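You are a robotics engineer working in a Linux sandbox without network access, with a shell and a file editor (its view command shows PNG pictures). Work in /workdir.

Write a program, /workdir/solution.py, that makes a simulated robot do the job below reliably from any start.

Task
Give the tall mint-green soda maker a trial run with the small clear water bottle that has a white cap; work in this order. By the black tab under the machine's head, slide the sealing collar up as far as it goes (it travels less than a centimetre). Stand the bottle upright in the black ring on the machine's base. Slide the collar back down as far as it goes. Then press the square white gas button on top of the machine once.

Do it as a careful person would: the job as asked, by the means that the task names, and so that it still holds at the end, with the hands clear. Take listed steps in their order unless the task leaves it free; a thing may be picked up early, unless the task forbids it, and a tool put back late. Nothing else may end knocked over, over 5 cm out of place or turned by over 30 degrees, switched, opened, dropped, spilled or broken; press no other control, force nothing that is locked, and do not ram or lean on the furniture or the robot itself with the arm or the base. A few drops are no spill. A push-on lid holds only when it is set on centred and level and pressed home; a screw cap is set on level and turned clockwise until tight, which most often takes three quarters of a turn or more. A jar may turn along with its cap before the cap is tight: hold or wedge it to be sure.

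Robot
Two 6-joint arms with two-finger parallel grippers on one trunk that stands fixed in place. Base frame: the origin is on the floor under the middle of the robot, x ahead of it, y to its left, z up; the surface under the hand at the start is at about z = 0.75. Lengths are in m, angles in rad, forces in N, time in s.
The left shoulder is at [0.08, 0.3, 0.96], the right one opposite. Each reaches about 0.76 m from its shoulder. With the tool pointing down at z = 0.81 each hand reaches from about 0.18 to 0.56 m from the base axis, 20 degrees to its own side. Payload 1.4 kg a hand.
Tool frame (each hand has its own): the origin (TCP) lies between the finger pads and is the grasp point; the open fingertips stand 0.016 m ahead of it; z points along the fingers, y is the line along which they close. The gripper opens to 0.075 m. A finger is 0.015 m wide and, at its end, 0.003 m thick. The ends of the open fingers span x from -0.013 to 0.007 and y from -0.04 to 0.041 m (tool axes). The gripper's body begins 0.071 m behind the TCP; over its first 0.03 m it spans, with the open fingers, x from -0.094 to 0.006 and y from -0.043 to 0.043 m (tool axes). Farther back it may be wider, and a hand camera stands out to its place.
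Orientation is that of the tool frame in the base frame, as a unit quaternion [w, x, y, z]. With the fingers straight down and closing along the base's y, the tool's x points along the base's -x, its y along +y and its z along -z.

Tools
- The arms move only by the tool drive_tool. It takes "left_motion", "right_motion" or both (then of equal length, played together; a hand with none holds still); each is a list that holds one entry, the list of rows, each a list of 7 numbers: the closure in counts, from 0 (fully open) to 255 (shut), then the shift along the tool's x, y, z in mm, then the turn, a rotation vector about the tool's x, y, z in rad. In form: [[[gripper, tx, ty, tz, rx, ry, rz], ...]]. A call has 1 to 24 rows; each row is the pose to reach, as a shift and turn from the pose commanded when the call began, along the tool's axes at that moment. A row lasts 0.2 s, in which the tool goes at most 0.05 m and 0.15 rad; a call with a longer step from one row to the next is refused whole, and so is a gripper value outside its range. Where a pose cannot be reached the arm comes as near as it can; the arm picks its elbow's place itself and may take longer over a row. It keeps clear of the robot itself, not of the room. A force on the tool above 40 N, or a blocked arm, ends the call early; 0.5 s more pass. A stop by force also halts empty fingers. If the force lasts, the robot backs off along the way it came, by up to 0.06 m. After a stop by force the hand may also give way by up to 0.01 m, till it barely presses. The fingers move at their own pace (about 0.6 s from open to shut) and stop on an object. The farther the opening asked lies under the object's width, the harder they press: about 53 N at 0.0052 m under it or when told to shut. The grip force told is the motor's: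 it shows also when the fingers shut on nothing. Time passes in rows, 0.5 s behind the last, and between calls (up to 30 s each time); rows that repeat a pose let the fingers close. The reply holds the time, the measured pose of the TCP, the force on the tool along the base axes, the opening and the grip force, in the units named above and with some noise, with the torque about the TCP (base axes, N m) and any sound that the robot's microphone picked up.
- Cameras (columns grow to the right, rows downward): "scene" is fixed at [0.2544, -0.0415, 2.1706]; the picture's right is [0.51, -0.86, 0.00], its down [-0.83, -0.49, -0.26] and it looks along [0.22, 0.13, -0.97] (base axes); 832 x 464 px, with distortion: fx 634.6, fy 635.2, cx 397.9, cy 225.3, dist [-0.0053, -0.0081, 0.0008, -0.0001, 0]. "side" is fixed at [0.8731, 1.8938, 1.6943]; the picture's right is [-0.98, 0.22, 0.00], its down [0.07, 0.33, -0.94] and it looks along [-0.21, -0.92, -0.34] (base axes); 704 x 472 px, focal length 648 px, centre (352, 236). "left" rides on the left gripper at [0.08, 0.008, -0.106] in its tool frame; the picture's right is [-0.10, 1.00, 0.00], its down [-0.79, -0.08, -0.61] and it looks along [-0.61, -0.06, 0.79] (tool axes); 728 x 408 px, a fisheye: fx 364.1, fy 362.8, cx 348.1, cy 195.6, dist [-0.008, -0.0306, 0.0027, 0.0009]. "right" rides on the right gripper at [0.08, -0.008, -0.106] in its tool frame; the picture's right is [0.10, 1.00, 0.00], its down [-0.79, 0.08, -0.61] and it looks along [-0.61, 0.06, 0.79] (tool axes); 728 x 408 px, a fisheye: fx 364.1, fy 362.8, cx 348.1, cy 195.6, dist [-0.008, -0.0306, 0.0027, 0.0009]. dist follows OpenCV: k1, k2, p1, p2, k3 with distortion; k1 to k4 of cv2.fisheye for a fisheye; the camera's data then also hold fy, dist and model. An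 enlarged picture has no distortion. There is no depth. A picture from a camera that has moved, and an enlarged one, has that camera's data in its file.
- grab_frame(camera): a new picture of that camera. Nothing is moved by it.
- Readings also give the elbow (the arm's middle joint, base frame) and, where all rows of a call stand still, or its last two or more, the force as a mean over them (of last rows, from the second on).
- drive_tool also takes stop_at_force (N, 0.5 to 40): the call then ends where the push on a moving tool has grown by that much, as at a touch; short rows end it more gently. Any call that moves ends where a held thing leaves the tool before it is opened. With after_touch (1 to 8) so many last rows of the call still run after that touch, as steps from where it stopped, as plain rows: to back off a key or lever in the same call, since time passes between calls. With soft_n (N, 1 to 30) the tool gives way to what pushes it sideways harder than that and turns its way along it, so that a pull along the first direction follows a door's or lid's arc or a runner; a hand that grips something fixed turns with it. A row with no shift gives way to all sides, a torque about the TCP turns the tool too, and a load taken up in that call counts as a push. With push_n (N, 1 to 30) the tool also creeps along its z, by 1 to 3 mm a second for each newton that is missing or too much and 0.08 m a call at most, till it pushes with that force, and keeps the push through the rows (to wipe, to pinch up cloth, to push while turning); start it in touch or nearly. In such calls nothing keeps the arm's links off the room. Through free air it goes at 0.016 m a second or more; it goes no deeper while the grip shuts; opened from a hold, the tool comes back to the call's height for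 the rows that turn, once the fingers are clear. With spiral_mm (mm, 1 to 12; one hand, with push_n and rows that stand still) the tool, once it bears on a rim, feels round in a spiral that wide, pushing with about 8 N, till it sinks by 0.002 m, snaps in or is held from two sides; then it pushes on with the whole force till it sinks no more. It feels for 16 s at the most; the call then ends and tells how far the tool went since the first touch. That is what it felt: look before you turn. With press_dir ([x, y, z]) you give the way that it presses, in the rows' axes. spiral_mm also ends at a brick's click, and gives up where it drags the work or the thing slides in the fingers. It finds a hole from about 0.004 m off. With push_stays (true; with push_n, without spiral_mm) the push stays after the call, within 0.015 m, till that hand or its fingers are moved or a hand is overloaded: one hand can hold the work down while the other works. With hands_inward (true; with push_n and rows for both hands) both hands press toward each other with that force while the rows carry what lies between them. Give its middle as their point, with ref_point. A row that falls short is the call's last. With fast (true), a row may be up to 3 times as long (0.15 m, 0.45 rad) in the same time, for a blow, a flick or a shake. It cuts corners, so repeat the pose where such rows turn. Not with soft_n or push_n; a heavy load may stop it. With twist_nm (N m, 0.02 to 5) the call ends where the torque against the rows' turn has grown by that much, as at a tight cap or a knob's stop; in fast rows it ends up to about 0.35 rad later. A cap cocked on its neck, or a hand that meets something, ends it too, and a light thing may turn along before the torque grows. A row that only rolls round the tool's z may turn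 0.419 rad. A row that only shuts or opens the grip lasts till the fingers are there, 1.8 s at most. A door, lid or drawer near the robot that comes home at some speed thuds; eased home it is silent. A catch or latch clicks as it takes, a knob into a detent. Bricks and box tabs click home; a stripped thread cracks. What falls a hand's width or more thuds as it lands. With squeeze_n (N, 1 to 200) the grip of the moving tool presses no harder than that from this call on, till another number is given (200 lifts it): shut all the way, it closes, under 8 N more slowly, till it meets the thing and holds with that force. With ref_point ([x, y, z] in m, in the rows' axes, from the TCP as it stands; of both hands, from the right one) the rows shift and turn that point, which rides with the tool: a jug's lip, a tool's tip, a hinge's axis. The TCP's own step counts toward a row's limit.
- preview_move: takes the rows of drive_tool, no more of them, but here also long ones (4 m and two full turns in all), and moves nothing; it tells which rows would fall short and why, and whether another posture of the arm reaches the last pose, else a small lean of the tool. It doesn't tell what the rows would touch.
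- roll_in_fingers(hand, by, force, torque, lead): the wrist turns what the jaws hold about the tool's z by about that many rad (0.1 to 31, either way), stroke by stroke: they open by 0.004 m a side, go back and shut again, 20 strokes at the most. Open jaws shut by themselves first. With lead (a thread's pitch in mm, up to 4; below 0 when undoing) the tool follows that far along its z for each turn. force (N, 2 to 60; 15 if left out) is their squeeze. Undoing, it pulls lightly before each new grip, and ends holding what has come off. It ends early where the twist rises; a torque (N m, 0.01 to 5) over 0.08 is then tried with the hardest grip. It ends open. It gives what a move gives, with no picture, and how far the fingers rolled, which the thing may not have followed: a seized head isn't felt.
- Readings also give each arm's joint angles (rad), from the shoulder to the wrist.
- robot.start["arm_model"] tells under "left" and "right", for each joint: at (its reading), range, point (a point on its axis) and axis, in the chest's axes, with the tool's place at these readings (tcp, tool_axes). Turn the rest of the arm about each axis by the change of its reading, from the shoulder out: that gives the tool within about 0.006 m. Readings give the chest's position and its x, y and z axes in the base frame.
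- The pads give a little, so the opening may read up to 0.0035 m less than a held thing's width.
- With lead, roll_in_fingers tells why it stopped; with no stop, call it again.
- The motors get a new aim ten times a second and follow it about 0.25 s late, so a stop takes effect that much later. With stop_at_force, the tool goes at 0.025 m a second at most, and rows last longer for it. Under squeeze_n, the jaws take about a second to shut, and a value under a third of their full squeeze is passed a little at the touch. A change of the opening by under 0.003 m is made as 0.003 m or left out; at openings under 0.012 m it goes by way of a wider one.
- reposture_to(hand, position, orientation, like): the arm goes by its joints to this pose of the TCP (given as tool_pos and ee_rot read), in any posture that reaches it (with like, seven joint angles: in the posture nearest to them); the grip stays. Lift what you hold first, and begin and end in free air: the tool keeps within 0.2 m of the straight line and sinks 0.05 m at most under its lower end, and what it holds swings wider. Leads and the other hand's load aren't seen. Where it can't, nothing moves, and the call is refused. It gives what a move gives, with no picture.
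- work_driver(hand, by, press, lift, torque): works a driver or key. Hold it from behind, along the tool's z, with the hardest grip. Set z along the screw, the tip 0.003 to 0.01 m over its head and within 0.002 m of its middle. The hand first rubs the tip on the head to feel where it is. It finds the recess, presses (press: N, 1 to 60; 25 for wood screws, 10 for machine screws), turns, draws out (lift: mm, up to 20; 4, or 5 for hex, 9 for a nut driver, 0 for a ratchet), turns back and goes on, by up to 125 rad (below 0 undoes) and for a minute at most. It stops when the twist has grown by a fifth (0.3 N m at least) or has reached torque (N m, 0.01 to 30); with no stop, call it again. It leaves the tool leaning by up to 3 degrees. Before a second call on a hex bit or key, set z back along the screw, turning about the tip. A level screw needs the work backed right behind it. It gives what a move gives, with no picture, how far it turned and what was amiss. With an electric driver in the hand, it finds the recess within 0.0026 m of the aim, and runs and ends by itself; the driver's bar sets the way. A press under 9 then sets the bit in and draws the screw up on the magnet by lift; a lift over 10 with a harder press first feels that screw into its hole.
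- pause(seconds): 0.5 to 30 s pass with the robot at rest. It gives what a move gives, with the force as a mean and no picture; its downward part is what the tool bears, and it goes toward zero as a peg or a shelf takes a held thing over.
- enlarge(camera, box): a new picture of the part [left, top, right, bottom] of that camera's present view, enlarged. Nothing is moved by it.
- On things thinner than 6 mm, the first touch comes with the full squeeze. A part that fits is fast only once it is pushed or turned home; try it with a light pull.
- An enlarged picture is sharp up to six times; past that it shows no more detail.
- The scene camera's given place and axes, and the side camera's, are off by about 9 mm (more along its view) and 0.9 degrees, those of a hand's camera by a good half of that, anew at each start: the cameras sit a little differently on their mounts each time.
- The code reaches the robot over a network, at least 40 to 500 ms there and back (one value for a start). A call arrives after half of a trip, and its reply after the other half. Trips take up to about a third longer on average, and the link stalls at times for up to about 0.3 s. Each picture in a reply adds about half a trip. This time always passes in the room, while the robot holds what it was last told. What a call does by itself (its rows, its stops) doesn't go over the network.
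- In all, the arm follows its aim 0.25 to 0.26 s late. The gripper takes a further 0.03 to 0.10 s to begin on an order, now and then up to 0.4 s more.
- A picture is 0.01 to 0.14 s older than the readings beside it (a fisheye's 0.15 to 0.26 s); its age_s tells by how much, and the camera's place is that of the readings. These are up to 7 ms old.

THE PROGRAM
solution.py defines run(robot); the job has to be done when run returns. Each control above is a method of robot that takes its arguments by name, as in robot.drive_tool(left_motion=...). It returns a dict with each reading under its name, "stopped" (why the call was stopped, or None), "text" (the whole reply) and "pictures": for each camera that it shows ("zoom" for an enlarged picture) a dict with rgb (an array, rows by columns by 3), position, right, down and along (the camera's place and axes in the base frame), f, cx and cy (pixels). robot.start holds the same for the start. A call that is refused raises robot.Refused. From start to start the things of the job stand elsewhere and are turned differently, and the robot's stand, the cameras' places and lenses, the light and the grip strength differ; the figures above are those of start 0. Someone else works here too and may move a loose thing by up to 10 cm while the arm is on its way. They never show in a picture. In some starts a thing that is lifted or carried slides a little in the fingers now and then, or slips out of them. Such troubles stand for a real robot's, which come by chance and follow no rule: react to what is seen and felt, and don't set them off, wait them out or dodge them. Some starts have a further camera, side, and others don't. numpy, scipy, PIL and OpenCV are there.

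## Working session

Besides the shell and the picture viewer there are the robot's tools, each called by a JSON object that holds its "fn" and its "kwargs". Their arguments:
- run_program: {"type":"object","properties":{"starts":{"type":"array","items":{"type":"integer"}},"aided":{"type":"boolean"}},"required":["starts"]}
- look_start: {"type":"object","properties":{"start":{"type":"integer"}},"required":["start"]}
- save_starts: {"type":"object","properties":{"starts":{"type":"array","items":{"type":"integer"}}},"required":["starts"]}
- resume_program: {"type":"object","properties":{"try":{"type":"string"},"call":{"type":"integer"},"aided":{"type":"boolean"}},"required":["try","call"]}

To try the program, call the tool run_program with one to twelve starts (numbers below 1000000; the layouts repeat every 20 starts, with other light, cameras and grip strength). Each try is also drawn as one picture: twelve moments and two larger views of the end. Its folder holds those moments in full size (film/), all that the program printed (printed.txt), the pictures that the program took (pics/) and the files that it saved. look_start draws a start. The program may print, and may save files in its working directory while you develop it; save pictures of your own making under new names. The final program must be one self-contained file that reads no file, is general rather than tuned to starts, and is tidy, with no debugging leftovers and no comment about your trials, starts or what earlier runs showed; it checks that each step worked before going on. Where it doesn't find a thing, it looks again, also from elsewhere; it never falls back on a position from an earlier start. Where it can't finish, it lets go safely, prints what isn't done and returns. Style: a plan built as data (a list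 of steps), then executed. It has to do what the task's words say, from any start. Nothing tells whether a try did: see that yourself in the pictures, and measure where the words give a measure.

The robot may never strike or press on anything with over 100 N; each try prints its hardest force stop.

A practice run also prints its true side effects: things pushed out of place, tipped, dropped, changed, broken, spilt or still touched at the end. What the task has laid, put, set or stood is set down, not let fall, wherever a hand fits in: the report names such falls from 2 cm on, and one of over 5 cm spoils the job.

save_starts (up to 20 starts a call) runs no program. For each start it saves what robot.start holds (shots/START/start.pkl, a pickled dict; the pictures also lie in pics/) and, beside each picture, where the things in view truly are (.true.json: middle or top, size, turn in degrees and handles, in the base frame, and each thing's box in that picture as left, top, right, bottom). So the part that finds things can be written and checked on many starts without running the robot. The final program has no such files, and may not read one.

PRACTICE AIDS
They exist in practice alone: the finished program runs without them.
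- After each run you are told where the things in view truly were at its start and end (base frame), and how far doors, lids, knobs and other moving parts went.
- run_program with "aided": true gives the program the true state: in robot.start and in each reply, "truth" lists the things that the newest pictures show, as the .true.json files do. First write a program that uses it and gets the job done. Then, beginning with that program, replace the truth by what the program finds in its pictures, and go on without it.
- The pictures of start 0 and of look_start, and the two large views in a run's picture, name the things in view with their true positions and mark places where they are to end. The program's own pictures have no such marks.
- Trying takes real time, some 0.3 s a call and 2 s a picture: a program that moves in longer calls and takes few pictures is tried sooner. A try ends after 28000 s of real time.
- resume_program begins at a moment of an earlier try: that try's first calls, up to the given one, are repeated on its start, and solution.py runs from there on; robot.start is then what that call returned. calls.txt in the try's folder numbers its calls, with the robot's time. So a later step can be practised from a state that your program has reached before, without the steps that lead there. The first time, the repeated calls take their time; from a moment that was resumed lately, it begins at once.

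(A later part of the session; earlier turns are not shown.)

```bash
cd /workdir; ls dev; cat dev/a_vision.py
```

```text
a_vision.py
b_arm.py
calib.pkl
calib.py
chk.py
dv.py
e1.py
e2.py
e3.py
e4.py
e5.py
e6.py
e7.py
fing.py
kin.py
lib.py
lib0.py
meas.py
model0.py
mont.py
reach.py
rv.py
sc.py
show.py
stiff.py
vis0.py
x_hooks.py
"""Trial run of the soda maker: collar up, bottle into the ring, collar down, gas button once.

The machine, the bottle and the fingers are found by fitting their outlines to the pictures.
The same fits tell where each hand truly is. Poses are 4 x 4 matrices in the base frame; the
machine's own frame has its origin in the middle of the ring, x to its back and z up.
"""
from collections import namedtuple

import cv2
import numpy as np
from scipy.spatial.transform import Rotation

rad = np.radians
X, Y, Z = np.eye(3)

TABLE_Z = 0.75
ARM_FLEX = 0.0003

# The machine, in its own frame.
BASE_THICKNESS = 0.014
BASE = ((-0.06, -0.06, -BASE_THICKNESS), (0.16, 0.06, 0.0))
RING_INNER, RING_OUTER, RING_HEIGHT = 0.0412, 0.0467, 0.003
POSTS, POST_RADIUS = ((0.08, 0.048), (0.08, -0.048)), 0.006
HEAD = ((-0.035, -0.057, 0.263), (0.078, 0.057, 0.322))
DISPLAY = ((-0.035, 0.0, 0.292), 0.0302, 0.0112)
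GAS_LABEL = ((0.0805, 0.0, 0.136), 0.0148, 0.0076)
BUTTON = ((-0.015, -0.025, 0.322), (0.035, 0.025, 0.33))
TAB = ((-0.075, -0.016, 0.2355), (-0.03, 0.016, 0.2405))
GASKET_RADIUS, GASKET_Z = 0.024, 0.232
COLLAR_TRAVEL = 0.0075

# The bottle, from the middle of its foot.
BOTTLE_RADIUS, WATER_RADIUS, WATER_Z = 0.031, 0.0298, 0.115
CAP_RADIUS, CAP_Z, BOTTLE_HEIGHT = 0.016, 0.181, 0.2

# A finger's outline in the tool frame: (x, z) of its inner face, (thickness, z) of its underside.
FULL_GAP = 0.075
FINGER_FACE = ((0.004, 0.0175), (-0.008, 0.012), (-0.0234, -0.008), (-0.0374, -0.03), (-0.0437, -0.038))
FINGER_BACK = ((0.0027, 0.014), (0.0066, -0.01), (0.0167, -0.035), (0.0249, -0.055))


# ---------------------------------------------------------------- poses

def unit(v):
    return v / np.linalg.norm(v, axis=-1, keepdims=True)


def pose_of(place=(0, 0, 0), turn=(0, 0, 0)):
    """A pose from a place and a rotation vector."""
    pose = np.eye(4)
    pose[:3, :3] = Rotation.from_rotvec(turn).as_matrix()
    pose[:3, 3] = place
    return pose


def turn_of(pose):
    return Rotation.from_matrix(pose[:3, :3]).as_rotvec()


def inverse(pose):
    return np.linalg.inv(pose)


def carry(pose, points):
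    return np.asarray(points, float) @ pose[:3, :3].T + pose[:3, 3]


def about(pivot, turn, shift=(0, 0, 0)):
    """The motion that turns about a pivot and then shifts."""
    return pose_of(np.add(pivot, shift), turn) @ pose_of(np.negative(pivot))


def moved(pose, turn, shift):
    """A pose turned about its own place and shifted, along the base axes."""
    return about(pose[:3, 3], turn, shift) @ pose


def way(start, end):
    """The turn and the shift that move one pose to another."""
    return turn_of(end @ inverse(start)), end[:3, 3] - start[:3, 3]


def levelling(pose, pivot, height):
    """The least turn about the pivot, and the rise, that stand a pose upright at a height."""
    axis = np.cross(pose[:3, 2], Z)
    motion = about(pivot, axis / np.sinc(lean_of(pose) / np.pi))
    return pose_of(Z * (height - (motion @ pose)[2, 3])) @ motion


def lean_of(pose):
    return np.arccos(np.clip(pose[2, 2], -1, 1))


def bearing(v):
    return np.arctan2(v[1], v[0])


def ahead(heading):
    return np.array([np.cos(heading), np.sin(heading), 0.0])


def facing(place, heading, pitch):
    """A tool pose whose fingers close level and point along a heading, pitched down."""
    return pose_of(place, Z * heading) @ pose_of(turn=Y * (np.pi / 2 + pitch))


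def sideways(place, heading, pitch):
    """The same with the hand rolled: one finger over the other, the camera on the right."""
    return facing(place, heading, pitch) @ pose_of(turn=-Z * np.pi / 2)


# ---------------------------------------------------------------- outlines

MINT, DARK, PALE, EITHER = range(4)
Edges = namedtuple("Edges", "points along outward kind")


def join(parts):
    return Edges(*(np.concatenate(field) for field in zip(*parts)))


def only(edges, keep):
    return Edges(*(field[keep] for field in edges))


def segment(a, b, outward, kind, spacing):
    a, b = np.array(a, float), np.array(b, float)
    n = max(2, round(np.linalg.norm(b - a) / spacing))
    points = a + np.outer((np.arange(n) + 0.5) / n, b - a)
    return Edges(points, np.tile(unit(b - a), (n, 1)), np.tile(outward, (n, 1)), np.full(n, kind))


def rod_sides(a, b, radius, eye, kind, spacing, sector=()):
    """The two lines along which a round rod is seen to end, where they lie in a sector."""
    a, b = np.array(a, float), np.array(b, float)
    along = unit(b - a)
    to_eye = eye - a - along * ((eye - a) @ along)
    sine = min(radius / np.linalg.norm(to_eye), 1.0)
    across = np.cross(along, unit(to_eye)) * np.sqrt(1 - sine ** 2)
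    normals = (unit(to_eye) * sine + across, unit(to_eye) * sine - across)
    return [segment(a + radius * n, b + radius * n, n, kind, spacing)
            for n in normals if all(n @ side > 0 for side in sector)]


def box_outline(box, rounding, eye, kind, spacing, axes=(0, 1)):
    low, high = np.add(box[0], rounding), np.subtract(box[1], rounding)
    parts = []
    for axis in axes:
        u, v = np.delete(np.eye(3), axis, 0)
        for sector in ((u, v), (u, -v), (-u, v), (-u, -v)):
            a = np.where(sum(sector) > 0, high, low)
            b = np.where(np.arange(3) == axis, high, a)
            parts += rod_sides(a, b, rounding, eye, kind, spacing, sector)
    return parts


def front_panel(panel, eye, kind):
    """The border of a panel that faces the machine's front."""
    middle, u, v = np.array(panel[0]), panel[1] * Y, panel[2] * Z
    if unit(eye - middle) @ X > -0.25:
        return []
    return [segment(middle + a - b, middle + a + b, unit(a), kind, 0.004)
            for a, b in ((u, v), (-u, v), (v, u), (-v, u))]


def rim(radius, z, eye, near, outward, kind, n):
    """The near or far half of a level circle; outward is +1, -1 (radial) or a direction."""
    angles = bearing(eye) + (0 if near else np.pi) + np.linspace(-1.35, 1.35, n)
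    radial = np.column_stack([np.cos(angles), np.sin(angles), np.zeros(n)])
    outward = radial * outward if np.isscalar(outward) else np.tile(outward, (n, 1))
    return Edges(radial * radius + Z * z, np.cross(Z, radial), outward, np.full(n, kind))


def behind_box(points, eye, box, margin):
    ray = eye - points + 1e-9
    a, b = (np.subtract(box[0], margin) - points) / ray, (np.add(box[1], margin) - points) / ray
    return np.maximum(a, b).min(1) > np.maximum(np.minimum(a, b).max(1), 0)


def behind_can(points, eye, middle, radius, low, high):
    ray, start = eye - points + 1e-9, points[:, :2] - middle
    a, b = (ray[:, :2] ** 2).sum(1), (start * ray[:, :2]).sum(1)
    root = np.sqrt(np.maximum(b * b - a * ((start ** 2).sum(1) - radius ** 2), 0))
    ends = np.array([low - points[:, 2], high - points[:, 2]]) / ray[:, 2]
    enter = np.maximum(np.maximum((-b - root) / a, ends.min(0)), 0)
    return np.minimum(np.minimum((-b + root) / a, ends.max(0)), 1) > enter


def behind_collar(points, eye):
    sweep = (TAB[0], np.add(TAB[1], Z * COLLAR_TRAVEL))
    return behind_box(points, eye, sweep, 0.002) | behind_can(points, eye, (0, 0), 0.028, GASKET_Z, 0.252)


def machine_outline(eye):
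    """The edges of the machine's fixed parts that show from a place in its frame."""
    low = box_outline(BASE, 0.006, eye, MINT, 0.009)
    if unit(eye)[2] > 0.12:
        low += [rim(RING_OUTER, 0, eye, True, 1, DARK, 16), rim(RING_OUTER, RING_HEIGHT, eye, False, 1, DARK, 16),
                rim(RING_INNER, RING_HEIGHT, eye, True, -1, DARK, 16), rim(RING_INNER, 0, eye, False, -1, DARK, 16)]
    for post in POSTS:
        low += rod_sides((*post, 0.03), (*post, 0.25), POST_RADIUS, eye, MINT, 0.012)
    low = join(low + front_panel(GAS_LABEL, eye, MINT))
    hidden = behind_box(low.points, eye, HEAD, -0.002)
    for post in POSTS:
        hidden |= behind_can(low.points, eye, post, POST_RADIUS - 0.001, 0, 0.26)
    high = box_outline(HEAD, 0.015, eye, MINT, 0.008, (0, 1, 2)) + front_panel(DISPLAY, eye, PALE)
    if unit(eye - BUTTON[1])[2] > 0.25:
        high += box_outline(BUTTON, 0.001, eye, PALE, 0.005)
    edges = join([only(low, ~hidden)] + high)
    gas_cylinder = behind_can(edges.points, eye, (0.116, 0), 0.034, 0, 0.315)
    return only(edges, ~gas_cylinder & ~behind_collar(edges.points, eye))


def collar_outline(eye):
    """The edges of the tab and of the gasket under the collar, with the collar down."""
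    gasket = only(rim(GASKET_RADIUS, GASKET_Z, eye, eye[2] > GASKET_Z, -Z, DARK, 18), slice(2, -2))
    return join(box_outline(TAB, 0.002, eye, DARK, 0.003) + [gasket])


def bottle_outline(eye):
    """The edges of the bottle's body, water level and cap."""
    side = (BOTTLE_RADIUS + WATER_RADIUS) / 2
    parts = rod_sides(Z * 0.008, Z * WATER_Z, side, eye, EITHER, 0.005)
    parts += rod_sides(Z * CAP_Z, Z * BOTTLE_HEIGHT, CAP_RADIUS, eye, EITHER, 0.003)
    slope = unit(eye - Z * WATER_Z)[2]
    if slope > 0.1:
        parts += [rim(WATER_RADIUS, WATER_Z, eye, True, -Z, PALE, 14)]
    parts += [rim(WATER_RADIUS, WATER_Z, eye, slope < 0, Z, PALE, 14),
              rim(WATER_RADIUS, 0.001, eye, True, -Z, EITHER, 12)]
    cap = [rim(CAP_RADIUS, BOTTLE_HEIGHT, eye, eye[2] < BOTTLE_HEIGHT, Z, EITHER, 10),
           rim(CAP_RADIUS, CAP_Z, eye, True, -Z, EITHER, 8)]
    body = join(parts)
    under_cap = behind_can(body.points, eye, (0, 0), CAP_RADIUS - 0.001, CAP_Z - 0.008, BOTTLE_HEIGHT)
    return join([only(body, ~under_cap)] + cap)


def finger_corners(side, gap):
    face = [(x, side * gap / 2, z) for x, z in FINGER_FACE]
    back = [(0.006, side * (gap / 2 + thickness), z) for thickness, z in FINGER_BACK]
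    return face, back


def fingers_outline(_eye):
    """The edges of the open fingers as their hand's camera sees them."""
    parts = []
    for side in (1, -1):
        face, back = finger_corners(side, FULL_GAP)
        parts += [segment(a, b, -side * Y, DARK, 0.002) for a, b in zip(face, face[1:])]
        parts += [segment(a, b, side * Y, DARK, 0.002) for a, b in zip(back, back[1:])]
        parts += [segment(face[0], (0.004, back[0][1], face[0][2]), Z, DARK, 0.0006)]
    return join(parts)


# ---------------------------------------------------------------- pictures

class View:
    """A picture with its camera; maps holds each pixel's greenness and log brightness."""

    def __init__(self, picture):
        self.rgb = picture["rgb"]
        self.place = np.eye(4)
        axes = np.column_stack([picture[name] for name in ("right", "down", "along")])
        self.place[:3] = np.column_stack([Rotation.from_matrix(axes).as_matrix(), picture["position"]])
        self.focal = np.array([picture["f"], picture.get("fy", picture["f"])])
        self.centre = np.array([picture["cx"], picture["cy"]])
        self.fisheye = picture.get("model") == "fisheye"
        self.dist = np.asarray(picture.get("dist", np.zeros(5)), float)
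        smooth = cv2.GaussianBlur(self.rgb.astype(np.float32), (0, 0), 0.7)
        red, green = smooth[..., 0], smooth[..., 1]
        self.maps = np.dstack([(green - red) / (green + red + 40), np.log(smooth.mean(2) + 25)])
        self.clear = np.zeros(self.rgb.shape[:2], np.uint8)
        self.clear[3:-3, 3:-3] = 1

    @property
    def eye(self):
        return self.place[:3, 3]

    def pixels(self, points):
        seen = carry(inverse(self.place), points)
        across = np.linalg.norm(seen[..., :2], axis=-1) + 1e-12
        angle = np.minimum(np.arctan2(across, seen[..., 2]), 1.3 if self.fisheye else 0.95)
        if self.fisheye:
            radius = angle * np.polyval([*self.dist[::-1], 1], angle ** 2)
        else:
            radius = np.tan(angle) * np.polyval([*self.dist[[4, 1, 0]], 1], np.tan(angle) ** 2)
        return seen[..., :2] * (radius / across)[..., None] * self.focal + self.centre

    def block(self, corners):
        """Marks what lies behind a convex body as not to be used."""
        corners = np.asarray(corners)
        between = ((corners[:, None] + corners) / 2).reshape(-1, 3)
        hull = cv2.convexHull(self.pixels(between).astype(np.int32))
        cv2.fillPoly(self.clear, [hull], 0)
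        cv2.polylines(self.clear, [hull], True, 0, 5)

    def shows(self, pixels):
        return lookup(self.clear, pixels) > 0

    def trace(self, edges, pose):
        """The edges' pixels, and the directions there in which they face outward."""
        pixels = self.pixels(carry(pose, edges.points))
        along = self.pixels(carry(pose, edges.points + 1e-4 * edges.along)) - pixels
        normals = unit(along[:, ::-1] * (1, -1) + 1e-12)
        outward = self.pixels(carry(pose, edges.points + 1e-4 * edges.outward)) - pixels
        return pixels, normals * np.where((outward * normals).sum(1) < 0, -1, 1)[:, None]

    def slopes(self, blur):
        maps = cv2.GaussianBlur(self.maps, (0, 0), blur)
        slopes = np.dstack([cv2.Sobel(maps, -1, 1, 0), cv2.Sobel(maps, -1, 0, 1)]) * (blur * 2.5 / 8)
        return slopes * self.clear[..., None]


def lookup(image, pixels):
    grid = pixels.reshape(len(pixels), -1, 2).astype(np.float32)
    found = cv2.remap(image, grid[..., 0], grid[..., 1], cv2.INTER_LINEAR)
    return found.reshape(pixels.shape[:-1] + image.shape[2:])


def strength(change, kind):
    """How well an outward change of (greenness, brightness) suits each kind of edge."""
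    green, bright, kind = change[..., 0] / 0.05, change[..., 1] / 0.13, kind[:, None]
    return np.select([kind == MINT, kind == DARK, kind == PALE], [-green, bright, -bright], np.hypot(green, bright))


def rough_scores(slopes, pixels, normals, kind):
    """For edges placed in many ways (pixels: edge, way, 2), how well each way fits."""
    slope = lookup(slopes, pixels)
    dx, dy = normals[:, None, :1], normals[:, None, 1:]
    across, along = slope[..., :2] * dx + slope[..., 2:] * dy, slope[..., 2:] * dx - slope[..., :2] * dy
    clutter = strength(along, np.full(len(kind), EITHER))
    return np.tanh(strength(across, kind) / (1.5 + 2 * clutter)).sum(0)


def nearest_edges(view, pixels, normals, kind, reach):
    """For each outline point, the offset of the best edge within reach, and its weight."""
    steps = np.arange(-reach - 1.5, reach + 1.6, 0.5)
    line = pixels[:, None] + steps[:, None] * normals[:, None]
    aside = normals[:, None, ::-1] * (2, -2)
    profile = sum(lookup(view.maps, line + k * aside) for k in (-1, 0, 1)) / 3
    response = strength(profile[:, 4:] - profile[:, :-4], kind)
    before, here, after, steps = response[:, :-2], response[:, 1:-1], response[:, 2:], steps[3:-3]
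    merit = (here > before) * (here >= after) * (here > 0.5) * np.tanh(here / 2)
    best = np.arange(len(pixels)), (merit * np.exp(-0.5 * (steps / reach) ** 2)).argmax(1)
    bend = np.minimum(before[best] - 2 * here[best] + after[best], -1e-6)
    offsets = steps[best[1]] + np.clip(0.25 * (before[best] - after[best]) / bend, -0.5, 0.5)
    return offsets, merit[best]


# ---------------------------------------------------------------- fitting

Fit = namedtuple("Fit", "pose share hits merit")


class Fitter:
    """Fits an outline to views; the pose may turn about a pivot and shift, by about the spreads."""

    def __init__(self, views, outline, guess, pivot, turn, shift):
        self.views, self.outline, self.guess, self.pivot = views, outline, guess, pivot
        self.spread = np.r_[np.broadcast_to(turn, 3), np.broadcast_to(shift, 3)]

    def pose(self, state):
        change = state * self.spread
        return about(self.pivot, change[:3], change[3:]) @ self.guess

    def visible(self, view, pose):
        edges = self.outline(carry(inverse(pose), view.eye))
        pixels, normals = view.trace(edges, pose)
        shown = view.shows(pixels)
        return only(edges, shown), pixels[shown], normals[shown]

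    def solve(self, state, marks, slack):
        """Moves the pose so that outline points meet their marks, along the normals."""
        def misses(trial):
            pose = self.pose(trial)
            return np.concatenate([((view.pixels(carry(pose, points)) - pixels) * normals).sum(1)
                                   for view, points, pixels, normals, _ in marks])

        for _ in range(3):
            miss = misses(state)
            slope = np.array([misses(state + step) - miss for step in 1e-3 * np.eye(6)]) / 1e-3
            weight = np.concatenate([mark[-1] for mark in marks]) / (1 + (miss / slack) ** 2) / (1 + slack) ** 2
            state = state - np.linalg.solve((slope * weight) @ slope.T + np.eye(6), (slope * weight) @ miss + state)
        return state

    def refine(self, state, reaches=(7, 5, 3, 2.5)):
        for reach in reaches:
            marks, agree = [], []
            for view in self.views:
                edges, pixels, normals = self.visible(view, self.pose(state))
                if len(pixels):
                    offsets, weight = nearest_edges(view, pixels, normals, edges.kind, reach)
                    marks.append((view, edges.points, pixels + offsets[:, None] * normals, normals, weight))
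                    agree.extend(np.sqrt(weight) * np.exp(-0.5 * (offsets / 1.3) ** 2))
            if not marks:
                return Fit(self.guess, 0.0, 0.0, -np.inf)
            state = self.solve(state, marks, reach / 3.5)
        return Fit(self.pose(state), np.mean(agree), np.sum(agree), np.sum(agree) - 0.5 * state @ state)

    def rough_states(self, count):
        """Slides, rolls and scales the outline over the first view; gives the best few starts."""
        view, step = self.views[0], 3
        edges, pixels, normals = self.visible(view, self.guess)
        if len(pixels) < 20:
            return []
        middle = carry(self.guess, edges.points.mean(0))
        distance = np.linalg.norm(middle - view.eye)
        turn, shift = self.spread[:3].max(), self.spread[3:].max()
        span = 2 * view.focal[0] * np.hypot(turn * np.linalg.norm(middle - self.pivot), shift) / distance
        line = np.arange(-(min(span, 75) // step + 1), min(span, 75) // step + 2) * step
        shifts = np.stack(np.meshgrid(line, line), -1).reshape(-1, 2)
        slopes, centre, trials = view.slopes(step * 0.8), pixels.mean(0), []
        for roll in np.arange(-round(turn / 0.025), round(turn / 0.025) + 1) * 0.04:
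            for scale in 1 + np.arange(-round(shift / distance / 0.035), round(shift / distance / 0.035) + 1) * 0.05:
                warp = scale * pose_of(turn=Z * roll)[:2, :2]
                placed = ((pixels - centre) @ warp.T + centre)[:, None] + shifts
                scores = rough_scores(slopes, placed, normals, edges.kind)
                trials += [(scores[k], placed[:, k].copy()) for k in np.argsort(-scores)[:8]]
        chosen = []
        for _, placed in sorted(trials, key=lambda trial: -trial[0]):
            if len(chosen) < count and all(np.abs(placed - other).max() > 8 for other in chosen):
                chosen.append(placed)
        weight = np.ones(len(pixels))
        return [self.solve(np.zeros(6), [(view, edges.points, placed, normals, weight)], 5) for placed in chosen]

    def best(self):
        fits = [self.refine(state) for state in [np.zeros(6)] + self.rough_states(5)]
        return max(fits, key=lambda fit: fit.merit)


def table_spots(spacing=0.008):
    x, y = np.meshgrid(np.arange(0.28, 0.96, spacing), np.arange(-0.62, 0.5, spacing))
    return np.column_stack([x.ravel(), y.ravel(), np.full(x.size, TABLE_Z)])


def likely_poses(view, outline, spots, yaws, count):
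    """The upright poses, among spots and yaws, at which an outline fits a view best."""
    scale = view.focal[0] / np.linalg.norm(np.median(spots, 0) - view.eye) if len(spots) else 0
    slopes, cells, trials = view.slopes(max(1.2, 0.003 * scale)), np.floor(spots[:, :2] / 0.08), []
    for cell in np.unique(cells, axis=0):
        group = spots[(cells == cell).all(1)]
        for yaw in yaws:
            pose = pose_of(group.mean(0), Z * yaw)
            edges = outline(carry(inverse(pose), view.eye))
            placed = view.pixels(carry(pose, edges.points)[:, None] + group - group.mean(0))
            scores = rough_scores(slopes, placed, view.trace(edges, pose)[1], edges.kind) / len(edges.kind)
            trials += [(scores[k], group[k], yaw) for k in np.argsort(-scores)[:3]]
    chosen = []
    for _, spot, yaw in sorted(trials, key=lambda trial: -trial[0]):
        if len(chosen) < count and all(np.linalg.norm(spot - other[:3, 3]) > 0.03 for other in chosen):
            chosen.append(pose_of(spot, Z * yaw))
    return chosen


def likely_machines(view):
    """Candidate poses of the machine: where its head would stand, the picture must be mint."""
    spots = table_spots() + Z * BASE_THICKNESS
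    inside_head = [(0.02 + 0.035 * np.cos(a), 0.04 * np.sin(a), 0.292) for a in np.arange(8) * np.pi / 4]
    green = lookup(view.maps, view.pixels(spots + np.array(inside_head)[:, None]))[..., 0]
    mint = ((green > 0.08) & (green < 0.55)).mean(0) >= 0.5
    return likely_poses(view, machine_outline, spots[mint], rad(np.arange(-48, 49, 8)), 3)


def likely_bottles(view, count):
    """Candidate poses of the standing bottle: its cap and water must be pale."""
    spots = table_spots()
    pixels = view.pixels(spots + Z * np.array([WATER_Z - 0.003, BOTTLE_HEIGHT - 0.005])[:, None, None])
    green, bright = lookup(view.maps, pixels).transpose(2, 0, 1)
    pale = (np.abs(green) < 0.15) & (bright > np.median(view.maps[..., 1]) - 0.2)
    return likely_poses(view, bottle_outline, spots[pale.all(0)], [0.0], count)
```

```bash
cd /workdir; cat dev/b_arm.py dev/x_hooks.py dev/e7.py
```

```text
# ---------------------------------------------------------------- arms

class Trouble(Exception):
    """A step did not go as it should."""


class Joints:
    """An arm's chain of turning joints, from the robot's model of it."""

    STIFFNESS = np.array([80.0, 80.0, 80.0, 10.0, 10.0, 10.0])

    def __init__(self, start, side):
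        model, chest = start["arm_model"][side], pose_of(start["chest position"])
        chest[:3, :3] = np.transpose(start["chest axes"])
        self.used = np.ptp(model["range"], axis=1) > 0
        self.home, self.limits = np.array(model["at"])[self.used], np.array(model["range"])[self.used]
        self.points = carry(chest, model["point"])[self.used]
        self.axes = unit(np.array(model["axis"])[self.used]) @ chest[:3, :3].T
        tool = pose_of(model["tcp"])
        tool[:3, :3] = Rotation.from_matrix(np.transpose(model["tool_axes"])).as_matrix()
        self.tool = chest @ tool

    def forward(self, angles):
        """The tool's pose at some angles, and its shift and turn for a turn of each joint."""
        motion, points, axes = np.eye(4), [], []
        for point, axis, turn in zip(self.points, self.axes, angles - self.home):
            points.append(carry(motion, point))
            axes.append(motion[:3, :3] @ axis)
            motion = motion @ about(point, axis * turn)
        pose = motion @ self.tool
        return pose, np.hstack([np.cross(axes, pose[:3, 3] - points), axes]).T

    def margin(self, target):
        """How far the joints stay from their limits at a pose; below 0 if it is out of reach."""
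        angles, weights = self.home, np.repeat([1.0, 0.2], 3)
        for _ in range(30):
            pose, slope = self.forward(angles)
            miss = np.r_[target[:3, 3] - pose[:3, 3], turn_of(target @ inverse(pose))] * weights
            if np.linalg.norm(miss) < 2e-4:
                return np.minimum(angles - self.limits[:, 0], self.limits[:, 1] - angles).min()
            slope = slope * weights[:, None]
            step = np.linalg.solve(slope.T @ slope + 1e-5 * np.eye(6), slope.T @ miss)
            angles = np.clip(angles + step * min(1, 0.5 / np.abs(step).max()), *self.limits.T)
        return -np.linalg.norm(miss)

    def spring(self, angles, force):
        """The motion by which the command must lead the tool for it to push with a force."""
        pose, slope = self.forward(angles)
        return self.forward(angles + force @ slope[:3] / self.STIFFNESS)[0] @ inverse(pose)


class Arm:
    """One arm. Its true tool pose is its reading, turned and shifted by what the pictures tell."""

    def __init__(self, robot, side):
        self.robot, self.side = robot, side
        self.joints = Joints(robot.start, side)
        self.read(robot.start)
        self.aim = self.reading.copy()
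        self.off_turn, self.off_shift = np.zeros(3), np.zeros(3)
        self.closure = 0
        self.load = 0.0
        self.brace()
        self.given_mount = inverse(self.reading) @ View(robot.start["pictures"][side]).place
        self.mount = self.given_mount
        self.mount_known = self.find_fingers(robot.start["pictures"][side])

    @property
    def pose(self):
        return moved(self.reading, self.off_turn, self.off_shift)

    @property
    def place(self):
        return self.pose[:3, 3]

    def read(self, reply):
        w, x, y, z = reply[self.side + "_ee_rot"]
        self.reading = pose_of(reply[self.side + "_tool_pos"], Rotation.from_quat([x, y, z, w]).as_rotvec())
        self.gap = reply[self.side + "_finger_gap"]
        self.angles = np.array(reply[self.side + "_joint angles"])[self.joints.used]
        self.reply = reply

    def heard(self, sound):
        return any(line.startswith("heard") and sound in line for line in self.reply["text"].splitlines())

    def find_fingers(self, picture):
        """Tells from the open fingers in a picture how the camera sits on the hand."""
        view = View(picture)
        view.place = self.given_mount
        fit = Fitter([view], fingers_outline, np.eye(4), view.eye, rad(0.4), 0.004).best()
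        if fit.share > 0.55:
            self.mount = inverse(fit.pose) @ self.given_mount
        return fit.share > 0.55

    def look(self):
        """A new picture from the hand's camera, with the hand itself blocked out."""
        picture = self.robot.grab_frame(camera=self.side)["pictures"][self.side]
        if not self.mount_known and self.gap > FULL_GAP - 0.001:
            self.mount_known = self.find_fingers(picture)
        view = View(picture)
        self.reading = view.place @ inverse(self.given_mount)
        view.place = self.pose @ self.mount
        for side in (1, -1):
            face, back = finger_corners(side, self.gap)
            root = [(x, side * (self.gap / 2 + y), -0.07) for x in (0.006, -0.09) for y in (0, 0.025)]
            view.block(carry(self.pose, face + back + root))
        view.block(carry(self.pose, [(x, y, -0.066) for x in (0.004, -0.094) for y in (-0.05, 0.05)]))
        return view

    def correct(self, motion, view):
        """Takes in that the hand, and the view from it, truly lie so much off."""
        self.off_turn, self.off_shift = way(self.reading, motion @ self.pose)
        view.place = motion @ view.place

    def command_for(self, target):
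        return moved(target, -self.off_turn, -self.off_shift)

    def play(self, poses, **options):
        """Commands one row for each pose, if the arm can follow them all."""
        for first in range(0, len(poses), 24):
            part = poses[first:first + 24]
            steps = [inverse(self.aim) @ pose for pose in part]
            rows = [[self.closure, *(1000 * step[:3, 3]).tolist(), *turn_of(step).tolist()] for step in steps]
            motion = {self.side + "_motion": [rows]}
            if "would fall short" in self.robot.preview_move(**motion)["text"]:
                raise Trouble(f"the {self.side} arm can't reach there")
            self.read(self.robot.drive_tool(**motion, **options))
            if self.reply["stopped"] or "out of reach" in self.reply["text"]:
                self.aim, self.load = self.reading.copy(), 0.0
                raise Trouble(f"the {self.side} arm was stopped on its way ({self.reply['stopped']})")
            self.aim = part[-1]

    def steer(self, aims, step=0.03, rest=1, **options):
        """Commands a way through the aims, at so many metres a row, and rests at its end."""
        poses = [self.aim]
        for aim in aims:
            start = poses[-1]
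            turn, shift = way(start, aim)
            rows = int(max(np.linalg.norm(shift) / step, np.linalg.norm(turn) / min(4 * step, 0.12))) + 1
            poses += [moved(start, turn * k, shift * k) for k in np.arange(1, rows + 1) / rows]
        self.play(poses[1:] + poses[-1:] * rest, **options)

    def travel(self, *targets, **options):
        """Moves through true poses, to within the joints' friction."""
        self.steer([self.command_for(target) for target in targets], **options)

    def shift(self, shift, **options):
        """Moves the command on by a shift."""
        self.steer([pose_of(shift) @ self.aim], **options)

    def nudge(self, target, **options):
        """Moves the command on by what the tool still lacks of a true pose."""
        self.steer([moved(self.aim, *way(self.pose, target))], **options)

    def grip(self, gap, rest=3, **options):
        self.closure = int(round(255 * (1 - gap / FULL_GAP)))
        self.steer([], rest=rest, **options)

    def brace(self):
        """Takes the present pose as the one from which the tool pushes."""
        self.braced = self.reading.copy(), self.angles.copy()

    def push(self, load):
        """Leads the soft joints so that the braced tool pushes up (or down) with so many newtons."""
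        pose, angles = self.braced
        loads = np.linspace(self.load, load, int(abs(load - self.load) / 1.6) + 2)[1:]
        self.steer([self.joints.spring(angles, Z * each) @ pose for each in loads], rest=2)
        self.load = load

    @property
    def rise(self):
        """How far the tool has gone up since it was braced, less what the load has bent the arm."""
        return self.reading[2, 3] - self.braced[0][2, 3] - self.load * ARM_FLEX


# ================================================================ development hooks
import pickle as _pk
np.set_printoptions(precision=4, suppress=True, linewidth=220)
LOG = []; SHOWB = False
def _tr(reply):
    T = {t['name']: t for t in reply.get('truth') or []}
    out = ''
    if 'soda maker sealing collar' in T: out += ' collar=%.1f' % (1000 * T['soda maker sealing collar']['now'])
    if 'soda maker gas button' in T: out += ' btn=%.1f' % (1000 * T['soda maker gas button']['now'])
    if 'soda maker' in T: out += ' M=%s/%s/%s' % (T['soda maker']['centre'], T['soda maker']['yaw'], T['soda maker']['tilt'])
    if 'spring water bottle' in T: out += ' B=%s/%s' % (T['spring water bottle']['centre'], T['spring water bottle']['tilt']) if SHOWB else ''
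    return out
def status(a, tag=''):
    r = a.reply
    extra = [l for l in r['text'].split('\n') if not l.startswith(('left_', 'right_', 'chest', 'time_s', 'left joints', 'right joints'))]
    print(f"{a.side[0]} {tag} t={r['time_s']} p={a.place} lag={((a.reading-a.aim)[:3,3]*1000).round(1)} {np.degrees(turn_of(a.reading@inverse(a.aim))).round(1)} F={np.array(r[a.side+'_contact_force'])} gap={a.gap} gf={r[a.side+'_gripper_force']}{_tr(r)}", r['stopped'] or '', extra or '')
def keep(view, tag, items=()):
    LOG.append(dict(tag=tag, rgb=view.rgb, place=view.place.copy(), focal=view.focal, centre=view.centre, fisheye=view.fisheye, dist=view.dist, clear=view.clear, items=[(o.__name__, p) for o, p in items]))
def dump(): _pk.dump(LOG, open('log.pkl', 'wb')); _pk.dump(REP, open('rep.pkl', 'wb'))
REP = []
_status = status
def status(a, tag=''):
    _status(a, tag)
    REP.append(dict(tag=tag, side=a.side, aim=a.aim.copy(), reading=a.reading.copy(), pose=a.pose, reply={k: v for k, v in a.reply.items() if k != 'pictures'}))
def now(a, name): return {t['name']: t for t in a.reply['truth']}.get(name)
def run(robot):
    try: run2(robot)
    except Trouble as e: print('TROUBLE', e)
    finally: dump(); print(*SUM, sep='\n')
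SUM = []
def run2(robot):
    T = {t['name']: t for t in robot.start['truth']}
    M = pose_of(T['soda maker stand']['top'])
    L, R = Arm(robot, 'left'), Arm(robot, 'right')
    def locate(a, tag, turn=rad(4), shift=0.016):
        v = a.look(); f = Fitter([v], machine_outline, M, a.place, turn, shift).best()
        a.correct(M @ inverse(f.pose), v); keep(v, a.side[0] + ' ' + tag, [(machine_outline, M), (collar_outline, M)])
        print('  ', tag, 'share %.2f hits %.0f' % (f.share, f.hits), 'err', a.off_shift * 1000, np.degrees(a.off_turn).round(2), 'rel', carry(inverse(M), a.place))
    R.travel(facing((.36, -.27, 1.04), rad(10), rad(50)), M @ sideways((-.16, -.04, .27), rad(2), rad(12))); status(R); locate(R, 'stand')
    h = next(rad(h) for h in range(-6, 30, 2) if R.joints.margin(R.command_for(M @ sideways((-.045, .015, .25), rad(h), 0))) > 0.3)
    def tab(back, z=0.239): return M @ sideways(np.array((-0.06, 0, z)) - back * ahead(h), h, 0)
    R.travel(tab(0.055)); status(R); locate(R, 'near', rad(1.5), 0.005)
    hl = rad(-55)
    def hold(back, z): return M @ sideways(np.array((-0.012, 0.02, z)) - back * ahead(hl), hl, rad(33))
    L.travel(hold(0.15, 0.13)); status(L); locate(L, 'far')
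    L.travel(hold(0.07, 0.045)); L.grip(0.0, squeeze_n=30); status(L); locate(L, 'low', rad(1.5), 0.005)
    L.nudge(hold(0.0, 0.026), step=0.015); status(L); locate(L, 'over', rad(1), 0.003)
    L.nudge(hold(0.0, 0.007), step=0.008); status(L, 'touch')
    L.brace(); L.push(-5); status(L, 'hold 5')
    R.grip(0.034)
    for k in range(2): R.nudge(tab(0), step=0.015); status(R, 'nudge')
    R.grip(0.0, rest=6, squeeze_n=50); status(R, 'grip')
    def ramp(A, sign, name, done):
        A.brace(); seen = clicked = None; f = 0
        try:
            for f in np.arange(3, 37, 2):
                if sign > 0 and f > 7: L.push(-min(f - 2, 26)); status(L, 'hold %.1f' % (f - 2))
                A.push(sign * f); status(A, 'push %.1f rise %.1f' % (sign * f, A.rise * 1000))
                c = now(A, name)
                if seen is None and c and done(c['now']): seen = f
                if A.heard('click') and clicked is None: clicked = f
            A.push(0); end = 'no block'
        except Trouble as e:
            end = str(e)[:75]; status(A, 'push trouble')
            if A.load: A.push(0)
        pose, slope = A.joints.forward(A.braced[1]); dq = f * slope[2] / A.joints.STIFFNESS
        lead = way(pose, A.joints.forward(A.braced[1] + sign * dq)[0])
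        SUM.append(f'{name[11:]} {sign} h={np.degrees(h):.0f} done at {seen} click {clicked}; end {f} dq {np.abs(dq).max():.2f} lead {np.linalg.norm(lead[1]):.3f} {np.linalg.norm(lead[0]):.2f} {end}')
    ramp(R, 1, 'soda maker sealing collar', lambda n: n < 0.0005)
    L.push(0); status(L, 'relax')
    R.grip(0.02); status(R, 'open'); R.travel(tab(0.055, 0.246)); R.grip(0.075); status(R); locate(R, 'up', rad(1.5), 0.005)
    L.travel(hold(0, 0.026), hold(0.08, 0.04), hold(0.15, 0.13), step=0.02); L.grip(0.075); status(L)
    R.grip(0.026)
    for k in range(2): R.nudge(tab(0, 0.246), step=0.015); status(R, 'nudge')
    R.grip(0.0, rest=6, squeeze_n=50); status(R, 'grip')
    ramp(R, -1, 'soda maker sealing collar', lambda n: n > 0.0073)
    R.grip(0.03); status(R, 'open')
    R.travel(tab(0.055)); R.grip(0.075); status(R); locate(R, 'down', rad(1.5), 0.005)
    R.travel(M @ sideways((-.16, -.04, .27), rad(2), rad(12)), facing((.36, -.2, 1.04), rad(10), rad(50)))
    hb = rad(-52)
    def btn(back, z): return M @ sideways(np.array((0.01, 0, z)) - (back + 0.016) * ahead(hb), hb, rad(14))
    L.travel(btn(0.15, 0.28), btn(0.10, 0.375)); status(L); locate(L, 'btn')
    L.grip(0.0, squeeze_n=30); L.nudge(btn(0.02, 0.362)); status(L); locate(L, 'btn', rad(1.5), 0.005)
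    L.nudge(btn(0, 0.35), step=0.01); status(L); L.nudge(btn(0, 0.338), step=0.006); status(L); locate(L, 'btn', rad(1), 0.003)
    ramp(L, -1, 'soda maker gas button', lambda n: n > 0.0035)
    L.shift(Z * 0.04); status(L); L.travel(btn(0.1, 0.375)); locate(L, 'after', rad(1.5), 0.005)
```

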